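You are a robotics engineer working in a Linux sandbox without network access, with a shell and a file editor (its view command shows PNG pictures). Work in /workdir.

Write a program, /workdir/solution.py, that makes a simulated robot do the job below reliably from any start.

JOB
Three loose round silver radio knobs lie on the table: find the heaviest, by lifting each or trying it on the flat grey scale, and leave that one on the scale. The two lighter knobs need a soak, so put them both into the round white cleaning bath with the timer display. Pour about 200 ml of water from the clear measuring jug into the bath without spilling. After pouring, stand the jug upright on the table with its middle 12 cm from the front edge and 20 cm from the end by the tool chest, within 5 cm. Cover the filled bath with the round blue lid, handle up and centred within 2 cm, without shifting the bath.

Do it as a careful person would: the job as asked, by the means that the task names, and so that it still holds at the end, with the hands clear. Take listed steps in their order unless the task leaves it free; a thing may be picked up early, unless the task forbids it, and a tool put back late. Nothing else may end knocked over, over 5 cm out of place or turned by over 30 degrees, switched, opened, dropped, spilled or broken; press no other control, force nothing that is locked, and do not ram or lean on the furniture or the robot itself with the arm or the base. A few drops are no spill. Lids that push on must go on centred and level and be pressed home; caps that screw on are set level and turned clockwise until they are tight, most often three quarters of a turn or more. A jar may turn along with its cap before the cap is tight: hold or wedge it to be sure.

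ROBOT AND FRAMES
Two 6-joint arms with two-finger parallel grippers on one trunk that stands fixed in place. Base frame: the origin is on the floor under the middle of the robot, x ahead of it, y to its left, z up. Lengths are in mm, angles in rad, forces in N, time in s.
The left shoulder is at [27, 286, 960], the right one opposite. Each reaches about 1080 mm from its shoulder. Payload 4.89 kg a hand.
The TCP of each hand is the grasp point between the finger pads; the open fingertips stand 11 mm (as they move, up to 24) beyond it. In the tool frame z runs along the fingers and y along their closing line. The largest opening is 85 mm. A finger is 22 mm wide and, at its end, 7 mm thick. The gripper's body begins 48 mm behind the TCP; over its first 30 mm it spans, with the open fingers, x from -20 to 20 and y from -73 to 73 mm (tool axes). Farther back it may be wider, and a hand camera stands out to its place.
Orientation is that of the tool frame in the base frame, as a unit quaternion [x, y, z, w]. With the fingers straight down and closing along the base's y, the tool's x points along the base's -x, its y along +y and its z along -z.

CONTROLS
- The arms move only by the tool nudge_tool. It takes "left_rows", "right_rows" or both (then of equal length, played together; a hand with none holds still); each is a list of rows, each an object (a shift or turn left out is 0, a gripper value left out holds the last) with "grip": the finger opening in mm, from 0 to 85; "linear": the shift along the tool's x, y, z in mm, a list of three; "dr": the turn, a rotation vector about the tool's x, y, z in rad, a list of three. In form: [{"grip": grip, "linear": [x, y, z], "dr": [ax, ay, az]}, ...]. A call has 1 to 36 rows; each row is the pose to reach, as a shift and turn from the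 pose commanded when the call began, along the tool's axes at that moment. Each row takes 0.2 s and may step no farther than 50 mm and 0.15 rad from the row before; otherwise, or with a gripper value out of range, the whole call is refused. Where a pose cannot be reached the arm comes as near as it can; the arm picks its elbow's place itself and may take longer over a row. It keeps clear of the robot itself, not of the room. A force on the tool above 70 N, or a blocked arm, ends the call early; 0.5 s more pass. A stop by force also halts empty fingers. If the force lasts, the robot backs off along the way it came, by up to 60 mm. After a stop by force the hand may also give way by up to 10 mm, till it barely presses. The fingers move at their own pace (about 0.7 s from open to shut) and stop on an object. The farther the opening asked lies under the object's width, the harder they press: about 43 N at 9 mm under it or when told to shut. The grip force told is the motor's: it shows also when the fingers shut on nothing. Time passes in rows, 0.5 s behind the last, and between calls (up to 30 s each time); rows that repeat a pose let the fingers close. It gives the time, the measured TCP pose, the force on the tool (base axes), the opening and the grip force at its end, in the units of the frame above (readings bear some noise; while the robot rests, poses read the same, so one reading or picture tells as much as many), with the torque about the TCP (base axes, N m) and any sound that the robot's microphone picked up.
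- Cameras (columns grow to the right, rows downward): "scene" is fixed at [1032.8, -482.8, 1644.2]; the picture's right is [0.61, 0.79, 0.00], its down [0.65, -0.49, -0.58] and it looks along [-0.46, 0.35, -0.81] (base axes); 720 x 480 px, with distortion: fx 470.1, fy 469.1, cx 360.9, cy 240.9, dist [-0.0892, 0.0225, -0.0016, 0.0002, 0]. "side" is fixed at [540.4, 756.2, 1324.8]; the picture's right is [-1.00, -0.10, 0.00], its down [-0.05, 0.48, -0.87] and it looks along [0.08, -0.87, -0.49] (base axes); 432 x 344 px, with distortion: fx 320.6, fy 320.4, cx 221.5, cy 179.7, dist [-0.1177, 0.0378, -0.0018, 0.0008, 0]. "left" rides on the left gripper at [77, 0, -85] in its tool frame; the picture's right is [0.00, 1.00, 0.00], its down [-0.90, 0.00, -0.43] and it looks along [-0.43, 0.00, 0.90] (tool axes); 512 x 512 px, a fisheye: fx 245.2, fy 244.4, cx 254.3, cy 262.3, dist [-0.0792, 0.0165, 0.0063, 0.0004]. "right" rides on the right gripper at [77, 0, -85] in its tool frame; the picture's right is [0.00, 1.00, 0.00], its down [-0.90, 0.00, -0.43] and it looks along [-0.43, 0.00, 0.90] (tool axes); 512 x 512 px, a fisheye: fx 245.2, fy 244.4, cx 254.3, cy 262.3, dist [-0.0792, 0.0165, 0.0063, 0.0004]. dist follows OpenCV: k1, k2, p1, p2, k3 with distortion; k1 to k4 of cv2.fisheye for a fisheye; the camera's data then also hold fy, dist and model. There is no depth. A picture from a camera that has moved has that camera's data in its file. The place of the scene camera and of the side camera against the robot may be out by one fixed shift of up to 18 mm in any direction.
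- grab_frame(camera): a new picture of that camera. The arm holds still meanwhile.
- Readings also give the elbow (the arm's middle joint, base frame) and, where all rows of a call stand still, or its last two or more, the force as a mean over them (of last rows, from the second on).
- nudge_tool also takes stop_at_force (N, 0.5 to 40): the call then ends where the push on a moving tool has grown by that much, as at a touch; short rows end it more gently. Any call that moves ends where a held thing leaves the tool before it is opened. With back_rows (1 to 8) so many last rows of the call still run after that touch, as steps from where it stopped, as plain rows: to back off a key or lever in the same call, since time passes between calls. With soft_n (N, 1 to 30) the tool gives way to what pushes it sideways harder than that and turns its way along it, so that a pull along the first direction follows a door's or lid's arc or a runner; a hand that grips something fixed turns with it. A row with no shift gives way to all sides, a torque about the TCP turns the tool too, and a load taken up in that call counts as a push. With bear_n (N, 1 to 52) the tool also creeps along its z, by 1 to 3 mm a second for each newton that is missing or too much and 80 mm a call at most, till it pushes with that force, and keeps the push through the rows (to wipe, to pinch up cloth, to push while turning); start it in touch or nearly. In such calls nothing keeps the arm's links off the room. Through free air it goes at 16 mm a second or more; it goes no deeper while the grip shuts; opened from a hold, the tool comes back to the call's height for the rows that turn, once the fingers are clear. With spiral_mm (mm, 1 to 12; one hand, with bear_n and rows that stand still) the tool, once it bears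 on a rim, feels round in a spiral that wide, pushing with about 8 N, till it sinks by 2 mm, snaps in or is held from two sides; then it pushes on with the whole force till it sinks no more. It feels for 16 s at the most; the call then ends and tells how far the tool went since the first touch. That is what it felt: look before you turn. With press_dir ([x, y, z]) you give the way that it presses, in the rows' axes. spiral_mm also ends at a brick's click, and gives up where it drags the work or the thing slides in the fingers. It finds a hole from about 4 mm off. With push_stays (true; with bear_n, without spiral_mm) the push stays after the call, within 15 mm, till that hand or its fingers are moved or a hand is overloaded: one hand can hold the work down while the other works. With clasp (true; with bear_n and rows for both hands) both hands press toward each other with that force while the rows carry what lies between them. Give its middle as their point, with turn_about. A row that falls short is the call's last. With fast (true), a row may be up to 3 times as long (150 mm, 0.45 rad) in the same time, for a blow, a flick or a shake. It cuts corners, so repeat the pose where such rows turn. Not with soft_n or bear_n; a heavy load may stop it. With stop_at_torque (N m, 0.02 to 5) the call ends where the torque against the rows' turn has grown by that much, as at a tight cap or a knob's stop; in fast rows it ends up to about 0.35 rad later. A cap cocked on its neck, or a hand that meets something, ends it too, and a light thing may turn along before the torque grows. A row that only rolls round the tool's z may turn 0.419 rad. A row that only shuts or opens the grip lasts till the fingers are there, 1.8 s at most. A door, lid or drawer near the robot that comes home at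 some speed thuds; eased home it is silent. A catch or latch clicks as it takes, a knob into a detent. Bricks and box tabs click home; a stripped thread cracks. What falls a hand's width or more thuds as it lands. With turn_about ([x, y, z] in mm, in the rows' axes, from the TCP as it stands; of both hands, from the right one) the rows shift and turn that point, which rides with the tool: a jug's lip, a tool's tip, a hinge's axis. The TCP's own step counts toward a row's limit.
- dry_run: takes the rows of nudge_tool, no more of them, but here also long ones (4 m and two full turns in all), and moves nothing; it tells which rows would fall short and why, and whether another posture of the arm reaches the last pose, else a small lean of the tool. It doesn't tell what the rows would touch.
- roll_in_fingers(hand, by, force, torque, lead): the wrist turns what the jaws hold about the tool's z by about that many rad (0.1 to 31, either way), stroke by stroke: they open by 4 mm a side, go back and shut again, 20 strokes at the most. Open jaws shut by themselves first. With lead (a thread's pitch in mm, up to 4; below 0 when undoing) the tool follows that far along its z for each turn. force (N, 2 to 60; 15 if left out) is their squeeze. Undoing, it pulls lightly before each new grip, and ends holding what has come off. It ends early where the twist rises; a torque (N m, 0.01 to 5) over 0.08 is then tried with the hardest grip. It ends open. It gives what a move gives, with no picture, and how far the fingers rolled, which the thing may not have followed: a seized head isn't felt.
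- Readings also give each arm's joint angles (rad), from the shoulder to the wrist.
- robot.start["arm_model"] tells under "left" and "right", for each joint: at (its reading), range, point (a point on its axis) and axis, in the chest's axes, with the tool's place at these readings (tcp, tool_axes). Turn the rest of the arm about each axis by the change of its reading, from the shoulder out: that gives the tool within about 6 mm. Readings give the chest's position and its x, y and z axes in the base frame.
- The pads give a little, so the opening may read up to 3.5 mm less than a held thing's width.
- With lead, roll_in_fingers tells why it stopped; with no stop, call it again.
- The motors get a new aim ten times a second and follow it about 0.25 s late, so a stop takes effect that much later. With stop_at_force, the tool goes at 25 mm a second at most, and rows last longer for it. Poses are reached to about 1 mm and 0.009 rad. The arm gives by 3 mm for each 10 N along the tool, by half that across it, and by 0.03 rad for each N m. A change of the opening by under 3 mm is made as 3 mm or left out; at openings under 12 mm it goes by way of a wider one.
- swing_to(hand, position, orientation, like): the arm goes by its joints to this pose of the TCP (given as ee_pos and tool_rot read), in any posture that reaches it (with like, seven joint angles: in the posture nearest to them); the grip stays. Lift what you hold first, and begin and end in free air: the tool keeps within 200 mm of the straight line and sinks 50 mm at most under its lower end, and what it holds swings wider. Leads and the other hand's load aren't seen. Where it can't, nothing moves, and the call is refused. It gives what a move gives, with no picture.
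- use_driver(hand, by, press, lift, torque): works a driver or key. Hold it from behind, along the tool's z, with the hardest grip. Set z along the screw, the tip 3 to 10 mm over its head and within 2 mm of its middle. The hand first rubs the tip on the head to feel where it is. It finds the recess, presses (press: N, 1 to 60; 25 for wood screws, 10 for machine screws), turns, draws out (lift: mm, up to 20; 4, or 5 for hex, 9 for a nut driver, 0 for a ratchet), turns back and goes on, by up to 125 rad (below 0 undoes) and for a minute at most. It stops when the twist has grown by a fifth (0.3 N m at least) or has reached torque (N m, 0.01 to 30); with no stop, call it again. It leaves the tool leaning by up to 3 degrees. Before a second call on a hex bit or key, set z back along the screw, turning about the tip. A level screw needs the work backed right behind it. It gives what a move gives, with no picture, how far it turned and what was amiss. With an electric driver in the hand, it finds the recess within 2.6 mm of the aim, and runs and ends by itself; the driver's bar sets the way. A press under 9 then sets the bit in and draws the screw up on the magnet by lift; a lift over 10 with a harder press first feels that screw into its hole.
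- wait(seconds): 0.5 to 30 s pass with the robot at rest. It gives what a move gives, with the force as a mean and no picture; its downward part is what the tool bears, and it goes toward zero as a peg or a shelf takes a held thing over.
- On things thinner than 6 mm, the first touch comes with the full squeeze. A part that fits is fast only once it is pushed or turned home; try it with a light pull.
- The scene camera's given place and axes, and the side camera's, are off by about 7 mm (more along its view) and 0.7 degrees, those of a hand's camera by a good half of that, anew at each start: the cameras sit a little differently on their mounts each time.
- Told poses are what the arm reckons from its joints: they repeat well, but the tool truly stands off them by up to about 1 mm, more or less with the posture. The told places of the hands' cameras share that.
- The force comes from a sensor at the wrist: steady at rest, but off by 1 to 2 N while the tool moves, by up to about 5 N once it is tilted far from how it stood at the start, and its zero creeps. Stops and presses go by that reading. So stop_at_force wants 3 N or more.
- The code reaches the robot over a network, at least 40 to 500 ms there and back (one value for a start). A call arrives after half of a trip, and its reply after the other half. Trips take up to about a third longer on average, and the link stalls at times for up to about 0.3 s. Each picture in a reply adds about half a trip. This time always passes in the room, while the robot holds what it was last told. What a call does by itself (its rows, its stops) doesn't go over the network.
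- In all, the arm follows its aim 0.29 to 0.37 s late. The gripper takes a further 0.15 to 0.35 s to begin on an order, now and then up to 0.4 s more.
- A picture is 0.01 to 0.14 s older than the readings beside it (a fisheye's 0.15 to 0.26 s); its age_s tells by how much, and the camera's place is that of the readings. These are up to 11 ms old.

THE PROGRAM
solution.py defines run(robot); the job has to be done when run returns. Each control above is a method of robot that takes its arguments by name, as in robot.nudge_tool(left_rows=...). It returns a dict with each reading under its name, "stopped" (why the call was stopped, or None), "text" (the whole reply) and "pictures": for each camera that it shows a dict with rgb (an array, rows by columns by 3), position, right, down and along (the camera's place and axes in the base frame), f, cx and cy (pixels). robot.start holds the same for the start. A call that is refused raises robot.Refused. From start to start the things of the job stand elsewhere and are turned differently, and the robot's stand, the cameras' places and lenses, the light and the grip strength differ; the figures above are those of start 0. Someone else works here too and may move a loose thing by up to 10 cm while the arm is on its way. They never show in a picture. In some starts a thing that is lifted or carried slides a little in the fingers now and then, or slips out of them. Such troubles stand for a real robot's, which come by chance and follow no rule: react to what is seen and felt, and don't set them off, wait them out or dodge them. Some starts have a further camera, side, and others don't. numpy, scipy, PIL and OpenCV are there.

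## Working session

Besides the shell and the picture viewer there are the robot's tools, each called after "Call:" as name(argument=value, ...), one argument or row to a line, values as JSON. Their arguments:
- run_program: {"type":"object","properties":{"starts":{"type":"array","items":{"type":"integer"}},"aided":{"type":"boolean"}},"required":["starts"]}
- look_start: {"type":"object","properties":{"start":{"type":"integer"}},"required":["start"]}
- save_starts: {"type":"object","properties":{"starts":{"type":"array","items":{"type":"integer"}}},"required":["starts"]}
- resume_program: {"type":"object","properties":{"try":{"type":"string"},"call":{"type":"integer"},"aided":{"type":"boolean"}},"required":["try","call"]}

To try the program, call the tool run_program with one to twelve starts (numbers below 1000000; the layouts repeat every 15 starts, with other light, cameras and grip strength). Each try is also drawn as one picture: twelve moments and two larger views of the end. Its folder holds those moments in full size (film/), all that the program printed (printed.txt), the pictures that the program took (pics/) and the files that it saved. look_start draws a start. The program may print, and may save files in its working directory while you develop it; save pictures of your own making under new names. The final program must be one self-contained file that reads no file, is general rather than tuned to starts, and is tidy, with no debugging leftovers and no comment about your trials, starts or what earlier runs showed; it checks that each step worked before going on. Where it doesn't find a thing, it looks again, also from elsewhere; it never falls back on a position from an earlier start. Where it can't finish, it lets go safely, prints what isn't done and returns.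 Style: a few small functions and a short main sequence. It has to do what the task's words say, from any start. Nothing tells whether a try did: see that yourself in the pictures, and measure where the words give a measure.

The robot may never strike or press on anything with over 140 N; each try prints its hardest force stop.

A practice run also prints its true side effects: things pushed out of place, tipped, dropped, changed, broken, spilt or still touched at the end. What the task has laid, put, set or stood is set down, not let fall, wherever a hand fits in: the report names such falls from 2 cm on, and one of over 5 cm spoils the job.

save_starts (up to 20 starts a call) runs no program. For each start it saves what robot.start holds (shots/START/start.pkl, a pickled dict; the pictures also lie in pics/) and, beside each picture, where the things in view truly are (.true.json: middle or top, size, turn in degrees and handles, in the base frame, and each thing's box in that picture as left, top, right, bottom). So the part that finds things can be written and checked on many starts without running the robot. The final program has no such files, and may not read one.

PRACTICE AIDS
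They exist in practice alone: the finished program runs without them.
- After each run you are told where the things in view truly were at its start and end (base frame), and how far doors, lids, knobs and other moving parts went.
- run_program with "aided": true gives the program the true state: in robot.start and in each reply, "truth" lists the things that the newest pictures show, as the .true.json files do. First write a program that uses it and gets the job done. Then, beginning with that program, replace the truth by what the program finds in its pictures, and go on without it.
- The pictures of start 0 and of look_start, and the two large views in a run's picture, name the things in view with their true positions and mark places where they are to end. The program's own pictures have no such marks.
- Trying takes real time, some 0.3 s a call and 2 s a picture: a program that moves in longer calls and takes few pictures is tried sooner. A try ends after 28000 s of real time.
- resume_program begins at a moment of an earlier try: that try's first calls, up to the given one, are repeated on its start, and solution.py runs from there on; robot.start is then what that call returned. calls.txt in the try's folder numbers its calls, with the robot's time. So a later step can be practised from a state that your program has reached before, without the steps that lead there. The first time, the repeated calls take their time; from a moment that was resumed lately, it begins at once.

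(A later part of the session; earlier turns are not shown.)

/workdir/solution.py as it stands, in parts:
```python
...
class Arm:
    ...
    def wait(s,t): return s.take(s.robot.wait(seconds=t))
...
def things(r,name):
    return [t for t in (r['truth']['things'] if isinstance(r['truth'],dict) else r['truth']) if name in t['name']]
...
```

```bash
cd /workdir && cat > dev/main.py <<'E'
"""Weigh three knobs, soak the two lighter ones in 200 ml of water, stand the jug aside and cover the bath.

The right hand does the work and finds everything with its own camera.
Lengths are in mm in the base frame; a "place" is an (x, y) pair.
"""
from dataclasses import dataclass

import cv2
import numpy as np
from scipy.optimize import brentq, least_squares
from scipy.spatial.transform import Rotation

# The robot
DOWN = Rotation.from_quat([0, 1, 0, 0])
ARM_BASE = np.array([60.0, -420.0])
LEFT_REST = np.array([430.0, 520.0, 1150.0])
CAMERA = np.array([77.0, 0.0, -85.0])
CAMERA_AXES = np.array([[0, 1, 0], [-0.9026, 0, -0.4305], [-0.4305, 0, 0.9026]])
FINGERTIPS = 25  # TCP height at which the nearly shut fingers just clear a surface

# The things
TABLE = 740.0
TRAVEL = TABLE + 185  # TCP height at which the hand clears all things
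PAN = TABLE + 18
PAN_FROM_DISPLAY = np.array([102.0, 0.0])
KNOB_RADII = (14.5, 20.5)
BATH_RIM, BATH_FLOOR, BATH_RADIUS = TABLE + 120, TABLE + 55, 67.7
LID_EDGE, LID_GRIP, LID_RADIUS = 6.5, 43, 79.2
JUG_GRIP = np.array([78.0, 0.0, 112.0])  # jug frame: from the middle of its foot, x toward the handle
JUG_SPOUT = np.array([-70.0, 0.0, 143.0])
JUG_OUTLINE = [((63, -10.5), (88, -10.5), 136), ((63, 10.5), (88, 10.5), 136), ((93, -6), (93, 6), 136),
               ((-68, -10), (-52, -32), 144), ((-68, 10), (-52, 32), 144)]  # handle and spout: from, to, height
GLYPHS = {  # the ink of the scale's characters, in seven rows of five
    "0": "27772 66166 84048 84048 84048 66276 27872", "1": "26820 54820 02820 02820 02820 12831 77877",
    "2": "26773 54156 00066 01572 16720 57211 78777", "3": "37772 54166 00265 02772 10157 75158 37773",
    "4": "00581 02782 06382 35182 74484 55585 00181", "5": "57563 64000 66541 55476 00048 53167 47772",
    "6": "16773 56143 74331 77476 74048 66157 16773", "7": "67787 11166 00282 01750 03810 06700 07500",
    "8": "26672 65066 56275 37673 74057 75157 37773", "9": "37761 75166 84047 67477 13347 34165 37761",
    "g": "38657 75048 83038 85048 38668 22047 37673"}

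# The job
WATER = 200.0
JUG_GOAL = np.array([120.0, 200.0])  # from the corner of the front edge and the end by the tool chest


class Trouble(Exception):
    """A step did not go as it should."""


# ---------------------------------------------------------------- geometry

def at(place, height):
    place = np.asarray(place, float)
    return np.concatenate([place, np.full_like(place[..., :1], height)], -1)


def apart(a, b):
    return np.linalg.norm(np.subtract(a, b), axis=-1)


def heading(angle):
    return np.stack([np.cos(angle), np.sin(angle)], -1)


def bearing(place):
    """The direction in which the arm reaches out to a place."""
    return np.arctan2(place[1] - ARM_BASE[1], place[0] - ARM_BASE[0])


def grid(span, step):
    ticks = np.arange(-(span // step), span // step + 1) * step
    return np.dstack(np.meshgrid(ticks, ticks, indexing="ij"))


def turned(yaw):
    return Rotation.from_rotvec([0, 0, yaw])


def pointing_down(position, yaw):
    """Fingers down, leaning outward just enough for the arm to reach the position."""
    reach = 904 - (position[2] - TABLE) ** 2 / 1400
    lean = max(0, apart(position[:2], ARM_BASE) - reach) / 260
    return Rotation.from_rotvec(at(lean * heading(bearing(position) - np.pi / 2), 0)) * turned(yaw) * DOWN


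def jug_radius(height):
    return 48.27 + 0.057 * height


def volume_below(level):
    """Millilitres in the upright jug."""
    return np.pi * np.mean(jug_radius(np.linspace(3, level)) ** 2) * (level - 3) / 1000


def tilt_keeping(volume):
    """The tilt at which just so many millilitres stay behind the jug's lip."""
    heights = np.arange(3.5, 145)
    radii = jug_radius(heights)

    def kept(tilt):
        cut = np.clip(((145 - heights) / np.tan(tilt) - 66) / radii, -1, 1)
        return np.sum(radii ** 2 * (np.arccos(-cut) + cut * np.sqrt(1 - cut ** 2))) / 1000
    return brentq(lambda tilt: kept(tilt) - max(volume, 1), 0.01, 1.56)


# ---------------------------------------------------------------- seeing

class View:
    """A picture of the hand's camera that can be read at points of the room."""

    def __init__(self, picture, opening, mount):
        self.picture, self.opening = picture, opening
        self.position, self.axes = self.pose(mount)

    def pose(self, mount):
        """The camera's position and axes, given its shift and turn on its mount."""
        axes = np.array([self.picture[name] for name in ("right", "down", "along")], float)
        return self.picture["position"] + mount[:3] @ axes, Rotation.from_rotvec(mount[3:]).as_matrix() @ axes

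    def colours(self, points):
        """Log colours seen at the points; NaN outside the picture and behind the gripper."""
        lens = self.picture
        rays = (points - self.position) @ self.axes.T
        spread = np.hypot(rays[..., 0], rays[..., 1]) + 1e-9
        angle = np.arctan2(spread, rays[..., 2])
        gain = angle * np.polyval([*lens["dist"][::-1], 1], angle ** 2) / spread
        columns = np.float32(lens["cx"] + lens["f"] * gain * rays[..., 0])
        rows = np.float32(lens["cy"] + lens["fy"] * gain * rays[..., 1])
        seen = cv2.remap(np.float32(lens["rgb"]), columns, rows, cv2.INTER_LINEAR)
        rays = rays @ CAMERA_AXES
        passing = CAMERA + rays * 64 / np.maximum(-rays[..., :1], 1e-9)
        aside, depth = abs(passing[..., 1]) - self.opening / 2, passing[..., 2]
        gripper = (depth < 27) & (aside > -6 - self.opening / 8) & (aside < 45 - depth) | (depth < -40)
        seen[gripper | (angle > 1.09)] = np.nan
        return np.log(seen + 10)

    def plan(self, centre, height, span, step):
        """The places and colours of a level square, as if seen from straight above."""
        places = centre + grid(span, step)
        return places, self.colours(at(places, height))


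def correlate(image, kernel):
    return cv2.filter2D(np.float32(image), -1, np.float32(kernel), borderType=cv2.BORDER_CONSTANT)


def ring_mean(image, inner, outer):
    band = np.clip((outer - inner + 1) / 2 - abs(apart(grid(outer, 1), 0) - (inner + outer) / 2), 0, 1)
    return correlate(image, band / band.sum())


def peaks(places, scores, least, gap=25):
    """The best scoring places, best first."""
    while scores.max() > least:
        place = places.reshape(-1, 2)[scores.argmax()]
        yield place
        scores = np.where(apart(places, place) < gap, 0, scores)


def circle_scores(view, height, radius, dark):
    """How well a level circle shows at each place; a dark one has to be darker than its ground."""
    places, colours = view.plan(view.position[:2], height, 400, 2)
    along_x, along_y = np.nan_to_num(np.gradient(cv2.GaussianBlur(colours[..., :2].mean(-1), (5, 5), 1)))
    slope, direction = np.hypot(along_x, along_y), np.arctan2(along_y, along_x)
    edge = slope ** 2 / (cv2.dilate(slope, np.ones((5, 5))) ** 2 + 0.012 ** 2)
    offset = grid(radius + 4, 2) @ [1, 1j]
    line = np.maximum(3 - abs(abs(offset) - radius), 0)
    scores = sum(correlate(edge * wave(order * direction), line * wave(order * np.angle(offset)))
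                 for order in ((1, 3) if dark else (2, 4)) for wave in (np.cos, np.sin))
    return places, scores / line.sum() / 2


def knob_scores(view, span, radius):
    """How well a knob shows at each place: a light disc with a thin dark outline and nothing around it."""
    places, colours = view.plan(view.position[:2], TABLE + 14, span, 1)
    grey = cv2.GaussianBlur(np.nan_to_num(colours.mean(-1)), (5, 5), 0.7)
    dips = cv2.morphologyEx(grey, cv2.MORPH_BLACKHAT, cv2.getStructuringElement(cv2.MORPH_ELLIPSE, (9, 9)))
    outline = np.tanh((dips / 0.055) ** 2)
    dark = grey < np.percentile(grey, 80) - 0.8
    return places, (ring_mean(outline, radius - 3, radius) - ring_mean(dark, 0, radius - 3) / 2
                    - ring_mean(outline + (grey < 1) / 2, radius + 5, radius + 12))


def display_scores(view, near, span):
    """How well the scale's display shows at each place: a small green oblong on a plain ground."""
    places, colours = view.plan(near, PAN, span, 1)
    green = cv2.blur(np.nan_to_num(colours @ [-0.5, 1, -0.5]), (3, 3))
    green = np.tanh((cv2.morphologyEx(green, cv2.MORPH_TOPHAT, np.ones((41, 41))) / 0.07) ** 2)
    inside = np.pad(np.ones((23, 57)), 10)
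    return places, correlate(green, inside / inside.sum() - (1 - inside) / (1 - inside).sum())


def trace_circle(view, centre, height, radius, play):
    """Fits a level circle that is dark inside. Gives its centre, radius, the share seen and the edge points."""
    ways = heading(np.radians(np.arange(0, 360, 3)))
    circle = np.array([*centre, radius])
    for slack in (play, play / 2, min(play / 3, 3)):
        radii = circle[2] + np.arange(-slack, slack, 0.2)
        red = np.exp(view.colours(at(circle[:2] + ways[:, None] * radii[:, None], height))[..., 0])
        slope = np.gradient(cv2.GaussianBlur(red, (15, 1), 3), axis=1)
        seen = ~np.isnan(slope).any(1)
        points = circle[:2] + ways[seen] * radii[slope[seen].argmax(1), None]
        if len(points) < 30:
            return centre, radius, 0, points
        fit = least_squares(lambda c: apart(points, c[:2]) - c[2], circle, loss="cauchy", f_scale=slack / 8)
        circle = fit.x
    points = points[abs(fit.fun) < 1]
    return circle[:2], circle[2], len(points) / len(ways), points


def read_display(view, near):
    """The place of the scale's display and the grams on it, or None if it shows no clear number."""
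    place = next(peaks(*display_scores(view, near, 90), 0.3), near)
    grey = np.exp(np.nan_to_num(view.colours(at(place - grid(27, 0.25)[64:-66], PAN))[..., 1]))
    black, white = np.percentile(grey, [2, 60])
    ink = np.clip((white - grey) / (white - black + 1), 0, 1)
    text = ""
    for left, top, width, height, _ in sorted(cv2.connectedComponentsWithStats(np.uint8(ink > 0.5))[2][1:].tolist()):
        if height > 35 and width > 15:
            for glyph in np.array_split(ink[top:top + height, left:left + width], max(1, round(width / height / 0.75)), 1):
                cells = cv2.resize(glyph, (5, 7), interpolation=cv2.INTER_AREA).ravel()
                match, letter = max((np.corrcoef(cells, list(map(int, rows.replace(" ", ""))))[0, 1], letter)
                                    for letter, rows in GLYPHS.items())
                text += letter if match > 0.7 else "?"
    return (place, int(text[:-1])) if text[:-1].isdigit() and text[-1] == "g" else None


def table_corner(view):
    """Where the front edge meets the table's right end: the corner of the lightest quadrant."""
    places, colours = view.plan(view.position[:2], TABLE, 440, 2)
    grey = colours.mean(-1)
    dark, light = np.nanpercentile(grey, [20, 85])
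    votes = np.nan_to_num(np.sign(grey - (dark + 2 * light) / 3) + 0.65)
    corner = places.reshape(-1, 2)[np.flip(np.flip(votes).cumsum(0).cumsum(1)).argmax()] - 5
    beyond = view.colours(at(corner + [[[-25, 200], [200, -25]]], TABLE))
    return None if np.isnan(beyond).any() else corner


def handle_direction(views, centre):
    """The direction of the jug's handle, or None if no turn of its outline stands out in the views."""
    angles = np.radians(np.arange(-180, 180))
    scores = 0
    for start, end, height in JUG_OUTLINE:
        start, end = complex(*start), complex(*end)
        strip = np.linspace(start, end, 24)[:, None] + np.linspace(-2j, 2j, 9) * (end - start) / abs(end - start)
        strip = np.exp(1j * angles)[:, None] * strip.ravel()
        points = at(centre + np.dstack([strip.real, strip.imag]), TABLE + height)
        grey = np.hstack([view.colours(points).mean(-1) for view in views]).reshape(360, -1, 4, 9).mean(2)
        steps = np.median(np.nan_to_num(grey[..., 2:] - grey[..., :-2]), axis=1)
        scores = scores + np.log1p(6 * np.tanh(np.sqrt(steps ** 2 @ np.hanning(9)[1:-1]) / 0.12))
    best = angles[scores.argmax()]
    log('handle', round(np.degrees(best)), round(scores.max(), 1), round(scores[np.cos(angles - best) < 0.98].max(), 1))  #DEV
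    return best if scores.max() > scores[np.cos(angles - best) < 0.98].max() + 0.8 else None


def fit_mount(sightings, lid):
    """The camera's shift and turn on its mount that make all sightings of the lid's edge one circle."""
    height = TABLE + LID_EDGE

    def misfit(unknown):
        errors = [unknown[:6] / [10, 10, 10, 0.016, 0.016, 0.016]]
        for view, points in sightings:
            position, axes = view.pose(unknown[:6])
            rays = (at(points, height) - view.position) @ view.axes.T @ axes
            edge = position + rays * (height - position[2]) / rays[:, 2:]
            errors.append(apart(edge[:, :2], unknown[6:]) - LID_RADIUS)
        return np.concatenate(errors)
    fit = least_squares(misfit, [0] * 6 + [*lid], loss="soft_l1", f_scale=0.3, x_scale="jac")
    log('mount', fit.x[:3].round(1), np.degrees(fit.x[3:6]).round(2), np.percentile(abs(fit.fun), 85).round(2))  #DEV
    if np.percentile(abs(fit.fun), 85) > 1.5:
        raise Trouble("the views of the lid do not agree")
    return fit.x[:6], fit.x[6:]


# ---------------------------------------------------------------- moving

class Hand:
    def __init__(self, robot, side):
        self.robot, self.side = robot, side
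        self.mount = np.zeros(6)
        self.taken_at = None  # the pose at which the held thing was picked up
        self.read(robot.start)

    def read(self, reply):
        self.position = np.array(reply[f"{self.side}_ee_pos"], float)
        self.rotation = Rotation.from_quat(reply[f"{self.side}_tool_rot"])
        self.opening = reply[f"{self.side}_gripper_width"]

    def play(self, rows, **options):
        """Plays the rows; tells whether a touch that was asked for ended them."""
        reply = self.robot.nudge_tool(**{f"{self.side}_rows": rows}, **options)
        self.read(reply)
        stopped = reply["stopped"] or ""
        if self.taken_at and ("left the tool" in stopped or self.opening < 3):
            self.taken_at = None
            raise Trouble("the held thing slipped out")
        if stopped and not options:
            raise Trouble(stopped)
        return bool(stopped)

    def move(self, position, rotation=None, speed=150, spin=0.45, **options):
        """Eases along a straight line (mm/s, rad/s), never turning the wrist past its back."""
        rotation = self.rotation if rotation is None else rotation
        first, last = (np.r_[p, (r * DOWN).as_rotvec()] for p, r in ((self.position, self.rotation), (position, rotation)))
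        count = int(max(apart(first[:3], last[:3]) / speed, apart(first[3:], last[3:]) / spin) / 0.2) + 1
        shares = np.minimum(np.arange(1, count + 2) / count, 1)
        poses = first + np.outer(shares if options else (1 - np.cos(np.pi * shares)) / 2, last - first)
        for chunk in np.array_split(poses, len(poses) // 36 + 1):
            back = self.rotation.inv()
            rows = [{"linear": back.apply(pose[:3] - self.position).tolist(),
                     "dr": (back * Rotation.from_rotvec(pose[3:]) * DOWN).as_rotvec().tolist()} for pose in chunk]
            if self.play(rows, **options):
                return True
        if apart(self.position, position) > 8:
            raise Trouble(f"the hand fell short of {np.round(position)}")
        return False

    def grip(self, opening):
        if opening:
            self.taken_at = None
        self.play([{"grip": float(opening)}])

    def rise(self, height=TRAVEL, speed=120):
        if self.position[2] < height - 10:
            self.move(at(self.position[:2], height), speed=speed)

    def lower(self, position, margin, speed=12):
        """Goes down, feeling its way over the last stretch. Gives how far short of the position it met something."""
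        self.move(position + [0, 0, margin], speed=110)
        self.move(position, speed=speed, stop_at_force=5)
        return self.position[2] - position[2]

    def take(self, least, most):
        """Shuts the fingers on a thing whose width is known within bounds."""
        opening = self.opening
        self.grip(0)
        if not least < self.opening < most:
            width = self.opening
            self.grip(min(opening, 85))
            raise Trouble(f"the fingers shut to {width:.0f} mm")
        self.taken_at = (self.position, self.rotation)

    def set_down(self, position, play, margin=16):
        """Lowers the held thing until it stands, and opens the fingers by some play."""
        if self.lower(position, margin) > margin - 3:
            raise Trouble("something is in the way")
        self.grip(self.opening + play)

    def let_go(self):
        """Puts what the hand holds back where it was taken, and clears the table."""
        if self.taken_at:
            position, rotation = self.taken_at
            height = max(position[2] + 145, TRAVEL)
            self.rise(height)
            self.move(at(position[:2], height), rotation, speed=80, spin=0.3)
            self.lower(position, 50, speed=20)
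            self.grip(self.opening + 15)
        self.rise()

    def view(self):
        return View(self.robot.grab_frame(camera=self.side)["pictures"][self.side], self.opening, self.mount)

    def look_down_on(self, place, height=TRAVEL + 85, yaw=0.0):
        """A view with the camera straight above a place."""
        self.rise()
        camera = at(place, height)
        rotation = pointing_down(camera - (turned(yaw) * DOWN).apply(CAMERA), yaw)
        self.move(camera - rotation.apply(CAMERA + self.mount[:3] @ CAMERA_AXES), rotation)
        if not self.taken_at and self.opening < 80:
            self.grip(85)
        return self.view()


def attempt(step, *arguments, tries=4):
    for left in reversed(range(tries)):
        try:
            return step(*arguments)
        except Trouble as trouble:
            if not left:
                raise
            print(f"{step.__name__}: {trouble}; trying again")


# ---------------------------------------------------------------- finding

@dataclass(eq=False)
class Knob:
    place: np.ndarray
    radius: float
    grams: int = 0


class Bench:
    """Where the things were last seen, and the ways to find each of them."""
    LOOKOUTS = [((130, 130), 0), ((150, 450), 0), ((330, 330), 0), ((470, 200), 1.6), ((250, 120), 1.2), ((400, 520), -1.2)]

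    def __init__(self, hand):
        self.hand = hand
        self.corner = self.lid = self.display = self.bath = self.jug = self.level = self.handle = None
        self.knobs = []

    def search(self, name, last, suggest, inspect):
        """Inspects the last known place, then what the views from several lookouts suggest."""
        if last is not None and inspect(last):
            return
        near = self.hand.position[:2]
        for place, yaw in sorted(self.LOOKOUTS, key=lambda lookout: apart(self.corner + lookout[0], near)):
            view = self.hand.look_down_on(self.corner + place, TABLE + 370, yaw)
            suggested = [spot for spot in suggest(view) if self.may_hold(name, spot)]
            log('suggest', name, place, [(s - self.corner).round().tolist() for s in suggested])  #DEV
            if any(inspect(spot) for spot in suggested[:3]):
                return
        raise Trouble(f"the {name} is nowhere to be seen")

    def may_hold(self, name, place):
        """Whether a place is on the table, within reach and not taken by another of the big things."""
        others = [other for key, other in (("lid", self.lid), ("jug", self.jug), ("bath", self.bath))
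                  if key != name and other is not None]
        room = 40 if name == "knob" else 80
        return min(place - self.corner) > 5 and apart(place, ARM_BASE) < 1000 and all(apart(place, o) > room for o in others)

    def floor(self, place):
        """The height of what a knob at the place would lie on."""
        if apart(place, self.bath) < BATH_RADIUS:
            return BATH_FLOOR
        return PAN if all(abs(place - self.display - [84, 0]) < [110, 85]) else TABLE

    def find_corner(self):
        for place in ([480, -200], [380, -320], [560, -80]):
            self.corner = table_corner(self.hand.look_down_on(place, TABLE + 440))
            if self.corner is not None:
                return
        raise Trouble("the table's corner is nowhere to be seen")

    def find_lid(self):
        def inspect(place):
            view = self.hand.look_down_on(place)
            place = next(suggest(view), place)
            centre, radius, share, _ = trace_circle(view, place, TABLE + LID_EDGE, LID_RADIUS, 14)
            log('lid', centre.round(1), round(radius, 1), round(share, 2))  #DEV
            if share > 0.7 and abs(radius - LID_RADIUS) < 6:
                self.lid = centre
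                return True

        def suggest(view):
            return peaks(*circle_scores(view, TABLE + LID_EDGE, LID_RADIUS, dark=True), 0.27)
        self.search("lid", self.lid, suggest, inspect)

    def calibrate(self):
        """Finds how the camera sits on its mount by looking at the lid from four sides."""
        self.find_lid()
        sightings = []
        for offset, height, yaw in (([30, 0], 270, -1.1), ([30, 0], 270, 1.1), ([20, -150], 330, 0), ([140, -90], 420, 0)):
            view = self.hand.look_down_on(self.lid + offset, TABLE + height, yaw)
            sightings.append((view, trace_circle(view, self.lid, TABLE + LID_EDGE, LID_RADIUS, 20)[3]))
        self.hand.mount, self.lid = fit_mount(sightings, self.lid)

    def find_scale(self):
        def inspect(place):
            reading = read_display(self.hand.look_down_on(place), place)
            log('scale', reading)  #DEV
            if reading:
                self.display = reading[0]
                return True
        self.search("scale", self.display, lambda view: peaks(*display_scores(view, view.position[:2], 330), 0.5, 60), inspect)

    def find_bath(self):
        def inspect(place):
            view = self.hand.look_down_on(place, BATH_RIM + 190, bearing(place) + np.pi / 2)
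            centre, radius, share, _ = trace_circle(view, next(suggest(view), place), BATH_RIM, BATH_RADIUS, 7)
            log('bath', centre.round(1), round(radius, 1), round(share, 2))  #DEV
            if share > 0.75 and abs(radius - BATH_RADIUS) < 2.5:
                self.bath = centre
                return True

        def suggest(view):
            return peaks(*circle_scores(view, BATH_RIM, BATH_RADIUS, dark=False), 0.3)
        self.search("bath", self.bath, suggest, inspect)

    def find_jug(self):
        """Finds the jug by its water: from straight above, the size of the surface also tells its level."""
        def inspect(place):
            for _ in range(3):
                view = self.hand.look_down_on(place)
                centre, radius, share, _ = trace_circle(view, place, TABLE + 50, 50, 14)
                spread = radius / (view.position[2] - TABLE - 50)
                level = brentq(lambda h: jug_radius(h) - spread * (view.position[2] - TABLE - h), -1e4, 1e4)
                log('jug', centre.round(1), round(level, 1), round(share, 2), round(volume_below(level)))  #DEV
                if share < 0.6 or not 0 < level < 100:
                    return False
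                if share > 0.8 and apart(centre, place) < 5:
                    self.jug, self.level = centre, level
                    return True
                place = centre

        def suggest(view):
            maps = [circle_scores(view, TABLE + level, jug_radius(level), dark=True) for level in range(15, 80, 9)]
            return peaks(maps[0][0], np.max([scores for _, scores in maps], 0), 0.3, 50)
        self.search("jug", self.jug, suggest, inspect)

    def find_handle(self):
        views = []
        for offset, yaw in (([0, 0], 0), ([-30, 30], 0), ([-30, -30], 0), ([30, -20], 1.6), ([-20, -30], 1.6), ([25, 25], -1.6)):
            views.append(self.hand.look_down_on(self.jug + offset, yaw=yaw))
            self.handle = handle_direction(views, self.jug) if len(views) > 2 else None
            if self.handle is not None:
                return
        raise Trouble("the jug's handle does not show")

    def find_knob(self, knob=None):
        """Finds a known knob again, or one more knob. Gives the view from above it."""
        radii = [knob.radius] if knob else KNOB_RADII
        views = []

        def sightings(view, span, least):
            maps = [knob_scores(view, span, radius) for radius in radii]
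            places, scores = maps[0][0], np.array([scores for _, scores in maps])
            for place in peaks(places, scores.max(0), least):
                if all(other is knob or apart(other.place, place) > 20 for other in self.knobs):
                    if span < 100: log('knob', place.round(1), scores[:, apart(places, place) < 4].max(1).round(2))  #DEV
                    yield place, radii[scores[:, apart(places, place) < 4].max(1).argmax()]

        def inspect(place):
            views.append(self.hand.look_down_on(place))
            for spot, radius in sightings(views[-1], 70, 0.5):
                if apart(spot, place) < 25:
                    if knob:
                        knob.place = spot
                    else:
                        self.knobs.append(Knob(spot, radius))
                    return True
        self.search("knob", knob and knob.place, lambda view: [place for place, _ in sightings(view, 300, 0.5)], inspect)
        return views[-1]

    def tall_outline(self):
        """Places around the jug and the bath."""
        ways = heading(np.radians(np.arange(0, 360, 10)))
        return np.vstack([self.jug + 70 * ways, self.jug + 90 * heading(self.handle) + 14 * ways, self.bath + 82 * ways])

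    def low_outline(self, view, knob):
        """Places near a knob where other things lie."""
        places, colours = view.plan(knob.place, TABLE + 10, 90, 2)
        red = np.nan_to_num(colours[..., 0], nan=np.nanmedian(colours[..., 0]))
        taken = (red < np.percentile(red, 85) - 0.5) & (apart(places, knob.place) > knob.radius + 6)
        for other in self.knobs:
            taken |= (other is not knob) & (apart(places, other.place) < other.radius)
        return places[taken]


def box_clearance(outline, place, yaw, half_size, shift=0):
    """How far the outline stays from a box around the hand, shifted toward the camera."""
    local = (outline - place) @ np.array([heading(yaw), heading(yaw + np.pi / 2)]).T + [shift, 0]
    return (abs(local) - half_size).max(1).min(initial=100)


def body_clearance(outline, place, yaw):
    return min(box_clearance(outline, place, yaw, (40, 70)), box_clearance(outline, place, yaw, (55, 30), 55))


# ---------------------------------------------------------------- the steps

def survey(hand, bench):
    bench.find_corner()
    attempt(bench.calibrate)
    bench.find_corner()
    bench.find_jug()
    attempt(bench.find_handle, tries=2)
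    bench.find_scale()
    bench.find_bath()
    for _ in range(3):
        bench.find_knob()


def pick_knob(hand, bench, knob):
    """Takes a knob with the hand turned to where it has most room."""
    if apart(hand.position, at(knob.place, bench.floor(knob.place) + FINGERTIPS)) > 10:
        low, tall = bench.low_outline(bench.find_knob(knob), knob), bench.tall_outline()
        yaw = max(np.radians(np.arange(-105, 151, 15)), key=lambda yaw: (
            min(box_clearance(low, knob.place, yaw, (12, knob.radius + 20)), 8)
            + min(body_clearance(tall, knob.place, yaw), 20) - abs(yaw)))
        above = at(knob.place, TRAVEL)
        hand.move(above, pointing_down(above, yaw))
        hand.grip(2 * knob.radius + 16)
        if hand.lower(at(knob.place, bench.floor(knob.place) + FINGERTIPS), 36, speed=25) > 3:
            hand.move(hand.position + [0, 0, 5])
    try:
        hand.take(15, 2 * knob.radius + 3)
    except Trouble:
        hand.rise()
        raise


def carry_knob(hand, bench, knob, place, yaw=0.0):
    """Brings a knob to a place and sets it down there."""
    if not hand.taken_at:
        pick_knob(hand, bench, knob)
    floor = bench.floor(place)
    way = np.linspace(hand.position[:2], place, 12)
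    height = TABLE + 80 if apart(way[:, None], bench.tall_outline()).min() > 115 else TRAVEL - 10
    try:
        hand.rise(height)
        hand.move(at(place, height), pointing_down(at(place, TRAVEL), yaw))
        hand.set_down(at(place, floor + FINGERTIPS), 8 if floor == BATH_FLOOR else 16)
    finally:
        knob.place = hand.position[:2]


def weigh_knob(hand, bench, knob):
    attempt(carry_knob, hand, bench, knob, bench.display + PAN_FROM_DISPLAY)
    readings = []
    for _ in range(4):
        hand.robot.wait(seconds=0.5)
        readings.append((read_display(hand.view(), bench.display) or (None, 0))[1])
        if readings[-1] and readings[-1] in readings[:-1]:
            knob.grams = readings[-1]
            print(f"The {2 * knob.radius:.0f} mm knob weighs {knob.grams} g")
            return
    bench.find_scale()
    raise Trouble("the scale shows no steady weight")


def leave_heaviest_on_scale(hand, bench):
    knobs = sorted(bench.knobs, key=lambda knob: knob.radius)
    for knob in knobs:
        attempt(pick_knob, hand, bench, knob)
        home, yaw = knob.place, (hand.rotation * DOWN).as_rotvec()[2]
        attempt(weigh_knob, hand, bench, knob, tries=3)
        if knob is knobs[-1] and knob.grams == max(other.grams for other in knobs):
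            return
        attempt(carry_knob, hand, bench, knob, home, yaw)
    attempt(weigh_knob, hand, bench, max(knobs, key=lambda knob: knob.grams), tries=3)


def soak_lighter_knobs(hand, bench):
    for knob, side in zip([knob for knob in bench.knobs if bench.floor(knob.place) != PAN], (1, -1)):
        bench.find_bath()
        yaw = bearing(bench.bath)
        attempt(carry_knob, hand, bench, knob, bench.bath + side * (knob.radius + 3) * heading(yaw), yaw)


def pick_jug(hand, bench):
    """Takes the jug with one finger inside its wall and one outside its handle. Gives the hand's turn against it."""
    bench.find_jug()
    bench.find_handle()
    hold = turned(np.copysign(np.pi / 2, -bench.handle)) * DOWN
    position = at(bench.jug, TABLE) + turned(bench.handle).apply(JUG_GRIP)
    hand.move(at(position[:2], TRAVEL), turned(bench.handle) * hold)
    hand.grip(75)
    short = hand.lower(position, 55, speed=25)
    centre, _, share, _ = trace_circle(hand.view(), bench.jug, TABLE + bench.level, jug_radius(bench.level), 6)
    log('jug at grip', (centre - bench.jug).round(1), round(share, 2), round(short, 1))  #DEV
    if short > 3 or share < 0.45 or apart(centre, bench.jug) > 4:
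        raise Trouble("the jug is no longer between the fingers")
    hand.take(44, 55)
    return hold


def pour(hand, bench, hold, keep):
    """Tips the jug over the bath until so many millilitres are left in it. Gives the jug's upright turn."""
    facing = turned(bearing(bench.bath) - 0.1)

    def tip(tilt, beyond, above, **pace):
        jug = facing * Rotation.from_rotvec([0, -tilt, 0])
        hand.move(at(bench.bath, BATH_RIM) + facing.apply([beyond, 0, above]) + jug.apply(JUG_GRIP - JUG_SPOUT), jug * hold, **pace)

    def over_bath(tilt, **pace):
        degrees = [35, 45, 50, 60, 70]
        tip(tilt, np.interp(np.degrees(tilt), degrees, [0, 0, 5, 15, 20]), np.interp(np.degrees(tilt), degrees, [105, 74, 60, 40, 28]), **pace)

    sag = np.radians(1.7)
    ready = min(np.radians(46), tilt_keeping(volume_below(bench.level)) - sag - np.radians(5))
    final = tilt_keeping(keep) - sag
    hand.rise(BATH_RIM + 25 + JUG_GRIP[2], speed=70)
    tip(0, -210, 168, speed=90, spin=0.4)
    tip(ready - 0.05, -35, 130, speed=70, spin=0.25)
    try:
        over_bath(ready, speed=45)
        note(hand, 'ready')  #DEV
        over_bath(final - 0.02, spin=0.06)
        over_bath(final, spin=0.06)
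        hand.robot.wait(seconds=4)
        note(hand, f'final {np.degrees(final):.1f} keep {keep:.0f}')  #DEV
    finally:
        over_bath(ready, spin=0.25)
        tip(ready - 0.05, -35, 130, speed=70)
        tip(0, -210, 168, speed=80, spin=0.3)
    return facing


def pour_and_stand_jug(hand, bench):
    bench.find_jug()
    full = volume_below(bench.level)
    for _ in range(3):
        bench.find_lid()
        bench.find_bath()
        spots = (bench.corner + JUG_GOAL + grid(24, 4)).reshape(-1, 2)
        goal = max(spots, key=lambda spot: 2 * min(apart(spot, bench.lid), LID_RADIUS + 70) - apart(spot, spots.mean(0)))
        hold = attempt(pick_jug, hand, bench)
        facing = pour(hand, bench, hold, full - WATER)
        position = at(goal, TABLE) + facing.apply(JUG_GRIP)
        hand.move(at(position[:2], hand.position[2]), speed=100)
        hand.set_down(position, 26, margin=25)
        bench.jug = goal
        bench.find_jug()
        poured = full - volume_below(bench.level)
        print(f"{poured:.0f} ml poured")
        if poured > 0.9 * WATER:
            return
    raise Trouble(f"only {poured:.0f} ml came out")


def cover_bath(hand, bench):
    bench.find_bath()
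    bench.find_lid()
    rotation = pointing_down(at(bench.bath, TRAVEL + 10), bearing(bench.bath))
    hand.move(at(bench.lid, TRAVEL), rotation)
    hand.grip(45)
    if hand.lower(at(bench.lid, TABLE + LID_GRIP), 25, speed=20) > 3:
        hand.move(hand.position + [0, 0, 4])
    note(hand, 'lid at')  #DEV
    hand.take(8, 30)
    note(hand, 'lid held')  #DEV
    hand.rise(TRAVEL + 10)
    hand.move(at(bench.bath, TRAVEL + 10), speed=120)
    note(hand, 'lid over')  #DEV
    hand.set_down(at(bench.bath, BATH_RIM + LID_GRIP - 8), 20, margin=24)
    note(hand, 'lid down')  #DEV
    view = hand.look_down_on(bench.bath, BATH_RIM + 220, bearing(bench.bath) + np.pi / 2)
    centre, radius, share, _ = trace_circle(view, bench.bath, BATH_RIM + LID_EDGE, LID_RADIUS, 14)
    log('covered', (centre - bench.bath).round(1), round(radius, 1), round(share, 2))  #DEV


def run(robot):
    hand = Hand(robot, "right")
    bench = Bench(hand)
    steps = [survey, leave_heaviest_on_scale, soak_lighter_knobs, pour_and_stand_jug, lambda h, b: attempt(cover_bath, h, b)]
    try:
        Hand(robot, "left").move(LEFT_REST)
        while steps:
            steps[0](hand, bench)
            log('done', steps.pop(0).__name__)
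        hand.move(at(bench.corner + [150, 200], TABLE + 350), DOWN)
    except (Trouble, robot.Refused) as trouble:
        print(f"Stopped: {trouble}. Not done: {', '.join(step.__name__.replace('_', ' ') for step in steps)}")
        hand.let_go()
E
cat > dev/hooks.py <<'E'


# ---- development hooks
import pickle as _pk
_S={'t':0,'views':[],'lines':[],'reply':None}
def log(*a):
    _S['lines'].append(f"[{_S['t']:.0f} v{len(_S['views'])-1}] "+' '.join(map(str,a)))
def _tr(names):
    t=(_S['reply'] or {}).get('truth') or []
    t=t['things'] if isinstance(t,dict) else t
    return [(u['name'],u.get('centre'),u.get('tilt')) for u in t if any(n in u['name'] for n in names)]
def note(hand,tag):
    r=_S['reply']
    log(tag,hand.position.round(1),'tilt',np.degrees(np.arccos(min(1,-hand.rotation.apply([0,0,1])[2]))).round(2),'w',hand.opening,'gf',r.get('right_grasp_force'),'f',r.get('right_ft_force'),'tq',r.get('right_wrist_torque'),_tr(['bath lid'] if 'lid' in tag else ['jug']))
class _Robot:
    def __init__(s,r): s._r=r; s.start=r.start; s.Refused=r.Refused
    def __getattr__(s,n):
        def call(**k):
            r=getattr(s._r,n)(**k)
            if n!='grab_frame':
                _S['reply']=r; _S['t']=r.get('time',_S['t'])
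                if r.get('stopped'): log('STOP',r['stopped'][:90],r.get('right_ee_pos'),r.get('right_ft_force'))
                for l in r['text'].split('\n'):
                    if 'sound' in l.lower() or 'heard' in l.lower(): log('SOUND',l[:100])
            return r
        return call
_view=Hand.view
def _logged_view(self):
    v=_view(self); _S['views'].append((v.picture,self.opening,self.mount.copy(),_S['t'],self.position,self.rotation.as_quat())); return v
Hand.view=_logged_view
_print=print
def print(*a): log('PRINT',*a); _print(*a)
_run=run
def run(robot):
    try: _run(_Robot(robot))
    finally:
        log('end'); open('log.txt','w').write('\n'.join(_S['lines'])+'\n'); _pk.dump(_S['views'],open('views.pkl','wb'))
E
cat > dev/build.sh <<'E'
cd /workdir
if [ "$1" = final ]; then grep -v '#DEV' dev/main.py > solution.py; else cat dev/main.py dev/hooks.py > solution.py; fi
python3 -c "import solution" && rm -rf __pycache__
E
sh dev/build.sh; df -h /workdir | tail -1
```

```text
/dev/vda        252G  1.7G   80G   3% /
```

Call:
run_program(
  starts=[1,5,13],
  aided=true,
)

```text
start 1: the program ran to its end; ended at 63 s after 34 calls; force stops 0; side effects: none; picture: runs/007_start1/film.png
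truly, at the start (base frame, mm): pulled tuning knob middle [696.0, 16.0, 749.0], turned 162.0 degrees; parts scale pan top [513.0, 220.0, 758.0], turned -90.0 degrees; pulled tone knob middle [791.0, -67.0, 749.0], turned -44.0 degrees; ultrasonic bath middle [930.0, -186.0, 800.0], turned -90.0 degrees; pulled tone knob middle [604.0, -135.0, 749.0], turned -53.0 degrees; water jug middle [439.0, -225.0, 812.0], turned 14.0 degrees; table end top [480.0, -180.0, 740.0], turned -90.0 degrees; bath lid middle [500.0, 28.0, 756.0], turned 3.0 degrees; parts scale middle [495.0, 220.0, 749.0], turned -90.0 degrees; sorting tray middle [678.0, 215.0, 750.0], turned -90.0 degrees; parts scale tare button middle [409.0, 165.0, 759.0], slid to -0.0 (shut 0.0, open 2.0); sponge middle [620.0, -270.0, 756.0]
truly, at the end (base frame, mm): pulled tuning knob middle [696.0, 16.0, 749.0], turned 162.0 degrees; parts scale pan top [513.0, 220.0, 758.0], turned -90.0 degrees; pulled tone knob middle [791.0, -67.0, 749.0], turned -44.0 degrees; ultrasonic bath middle [930.0, -186.0, 800.0], turned -90.0 degrees; pulled tone knob middle [604.0, -135.0, 749.0], turned -53.0 degrees; water jug middle [439.0, -225.0, 812.0], turned 14.0 degrees; table end top [480.0, -180.0, 740.0], turned -90.0 degrees; bath lid middle [500.0, 28.0, 756.0], turned 3.0 degrees; sorting tray middle [678.0, 215.0, 750.0], turned -90.0 degrees; zip bag middle [864.0, 358.0, 742.0], its own corners [[787.0, 278.0, 744.0], [948.0, 287.0, 745.0], [940.0, 436.0, 743.0], [780.0, 428.0, 745.0]], 100% lying open; soldering iron rest middle [890.0, 120.0, 766.0], turned -10.0 degrees; soldering iron middle [909.0, 117.0, 780.0], turned -10.0 degrees; three pulley bracket middle [655.0, 462.0, 753.0], turned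 -90.0 degrees; dial cord pulley middle [647.0, 465.0, 756.0], turned to 0.0 degrees (shut 0.0, open 360.0); dial cord pulley middle [656.0, 468.0, 747.0], turned to -0.0 degrees (shut 0.0, open 360.0); snapped dial cord middle [750.0, 502.0, 748.0]
truly, parts that move: parts scale tare button slides from 0 (shut) to 2 (open) mm: -0 at the start, -0 to -0 on the way, -0 at the end; bath start button slides from 0 (shut) to 2 (open) mm: -0 at the start, -0 to -0 on the way, -0 at the end; dial cord pulley turns from 0 (shut) to 360 (open) degrees: 0 at the start, 0 to 0 on the way, 0 at the end; soldering station heat knob turns from 0 (shut) to 270 (open) degrees: 0 at the start, 0 to 0 on the way, 0 at the end; soldering station power button slides from 0 (shut) to 2 (open) mm: -0 at the start, -0 to -0 on the way, -0 at the end; dial cord pulley turns from 0 (shut) to 360 (open) degrees: 0 at the start, 0 to 0 on the way, 0 at the end; dial cord pulley turns from 0 (shut) to 360 (open) degrees: -0 at the start, -0 to -0 on the way, -0 at the end
Stopped: the hand fell short of [767. 299. 960.]. Not done: survey, leave heaviest on scale, soak lighter knobs, pour and stand jug, <lambda>

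start 5: the program ran to its end; ended at 441 s after 221 calls; force stops 0; side effects: none; picture: runs/007_start5/film.png
truly, at the start (base frame, mm): pulled tuning knob middle [565.0, -50.0, 749.0], turned 148.0 degrees; parts scale pan top [463.0, 170.0, 758.0], turned -90.0 degrees; pulled tone knob middle [637.0, -169.0, 749.0], turned -155.0 degrees; ultrasonic bath middle [784.0, -308.0, 800.0], turned -153.0 degrees; pulled tone knob middle [523.0, -201.0, 749.0], turned -50.0 degrees; water jug middle [414.0, -340.0, 812.0], turned -169.0 degrees; table end top [430.0, -230.0, 740.0], turned -90.0 degrees; bath lid middle [430.0, -30.0, 756.0], turned -90.0 degrees; parts scale tare button middle [359.0, 115.0, 759.0], slid to -0.0 (shut 0.0, open 2.0); parts scale middle [445.0, 170.0, 749.0], turned -90.0 degrees
truly, at the end (base frame, mm): pulled tuning knob middle [461.0, 171.0, 767.0], turned 148.0 degrees; parts scale pan top [463.0, 170.0, 758.0], turned -90.0 degrees; pulled tone knob middle [771.0, -320.0, 804.0], turned -145.0 degrees; ultrasonic bath middle [784.0, -308.0, 800.0], turned -153.0 degrees; pulled tone knob middle [807.0, -315.0, 804.0], turned -14.0 degrees; water jug middle [458.0, -215.0, 812.0], turned 4.0 degrees; table end top [430.0, -230.0, 740.0], turned -90.0 degrees; bath lid middle [788.0, -317.0, 874.0], turned -90.0 degrees; sponge middle [570.0, -320.0, 756.0]; bath start button middle [710.0, -241.0, 774.0], slid to -0.0 (shut 0.0, open 2.0); dial cord pulley middle [597.0, 415.0, 756.0], turned to 0.0 degrees (shut 0.0, open 360.0)
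truly, parts that move: parts scale tare button slides from 0 (shut) to 2 (open) mm: -0 at the start, -0 to -0 on the way, -0 at the end; dial cord pulley turns from 0 (shut) to 360 (open) degrees: 0 at the start, 0 to 0 on the way, 0 at the end; bath start button slides from 0 (shut) to 2 (open) mm: -0 at the start, -0 to -0 on the way, -0 at the end; soldering station heat knob turns from 0 (shut) to 270 (open) degrees: 0 at the start, 0 to 0 on the way, 0 at the end; soldering station power button slides from 0 (shut) to 2 (open) mm: -0 at the start, -0 to -0 on the way, -0 at the end; dial cord pulley turns from 0 (shut) to 360 (open) degrees: 0 at the start, 0 to 0 on the way, 0 at the end; dial cord pulley turns from 0 (shut) to 360 (open) degrees: -0 at the start, -0 to -0 on the way, -0 at the end; dial cord pulley turns from 0 (shut) to 360 (open) degrees: -0 at the start, -0 to -0 on the way, -0 at the end
The 29 mm knob weighs 14 g
The 29 mm knob weighs 14 g
The 41 mm knob weighs 30 g
189 ml poured

start 13: the program ran to its end; ended at 424 s after 232 calls; force stops 0; side effects: none; picture: runs/007_start13/film.png
truly, at the start (base frame, mm): pulled tuning knob middle [672.0, 49.0, 749.0], turned 52.0 degrees; parts scale pan top [513.0, 220.0, 758.0], turned -90.0 degrees; pulled tone knob middle [692.0, -66.0, 749.0], turned 122.0 degrees; ultrasonic bath middle [800.0, -224.0, 800.0], turned -71.0 degrees; pulled tone knob middle [565.0, -112.0, 749.0], turned -61.0 degrees; water jug middle [450.0, -254.0, 812.0], turned -12.0 degrees; table end top [480.0, -180.0, 740.0], turned -90.0 degrees; bath lid middle [480.0, 20.0, 756.0], turned -90.0 degrees; parts scale tare button middle [409.0, 165.0, 759.0], slid to -0.0 (shut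 0.0, open 2.0); sponge middle [620.0, -270.0, 756.0]
truly, at the end (base frame, mm): pulled tuning knob middle [511.0, 222.0, 767.0], turned 52.0 degrees; parts scale pan top [513.0, 220.0, 758.0], turned -90.0 degrees; pulled tone knob middle [794.0, -224.0, 804.0], turned 137.0 degrees; ultrasonic bath middle [800.0, -224.0, 800.0], turned -71.0 degrees; pulled tone knob middle [828.0, -215.0, 804.0], turned -47.0 degrees; water jug middle [510.0, -167.0, 812.0], turned 3.0 degrees; table end top [480.0, -180.0, 740.0], turned -90.0 degrees; bath lid middle [810.0, -220.0, 871.0], turned -90.0 degrees; sponge middle [620.0, -270.0, 756.0]; bath start button middle [723.0, -287.0, 774.0], slid to -0.0 (shut 0.0, open 2.0)
truly, parts that move: parts scale tare button slides from 0 (shut) to 2 (open) mm: -0 at the start, -0 to -0 on the way, -0 at the end; bath start button slides from 0 (shut) to 2 (open) mm: -0 at the start, -0 to -0 on the way, -0 at the end; soldering station heat knob turns from 0 (shut) to 270 (open) degrees: 0 at the start, 0 to 0 on the way, 0 at the end; soldering station power button slides from 0 (shut) to 2 (open) mm: -0 at the start, -0 to -0 on the way, -0 at the end; dial cord pulley turns from 0 (shut) to 360 (open) degrees: 0 at the start, 0 to 0 on the way, 0 at the end; dial cord pulley turns from 0 (shut) to 360 (open) degrees: 0 at the start, 0 to 0 on the way, 0 at the end; dial cord pulley turns from 0 (shut) to 360 (open) degrees: -0 at the start, -0 to -0 on the way, -0 at the end; dial cord pulley turns from 0 (shut) to 360 (open) degrees: -0 at the start, -0 to -0 on the way, -0 at the end
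The 29 mm knob weighs 14 g
The 29 mm knob weighs 14 g
The 41 mm knob weighs 30 g
carry_knob: the fingers shut to 0 mm; trying again
207 ml poured
```

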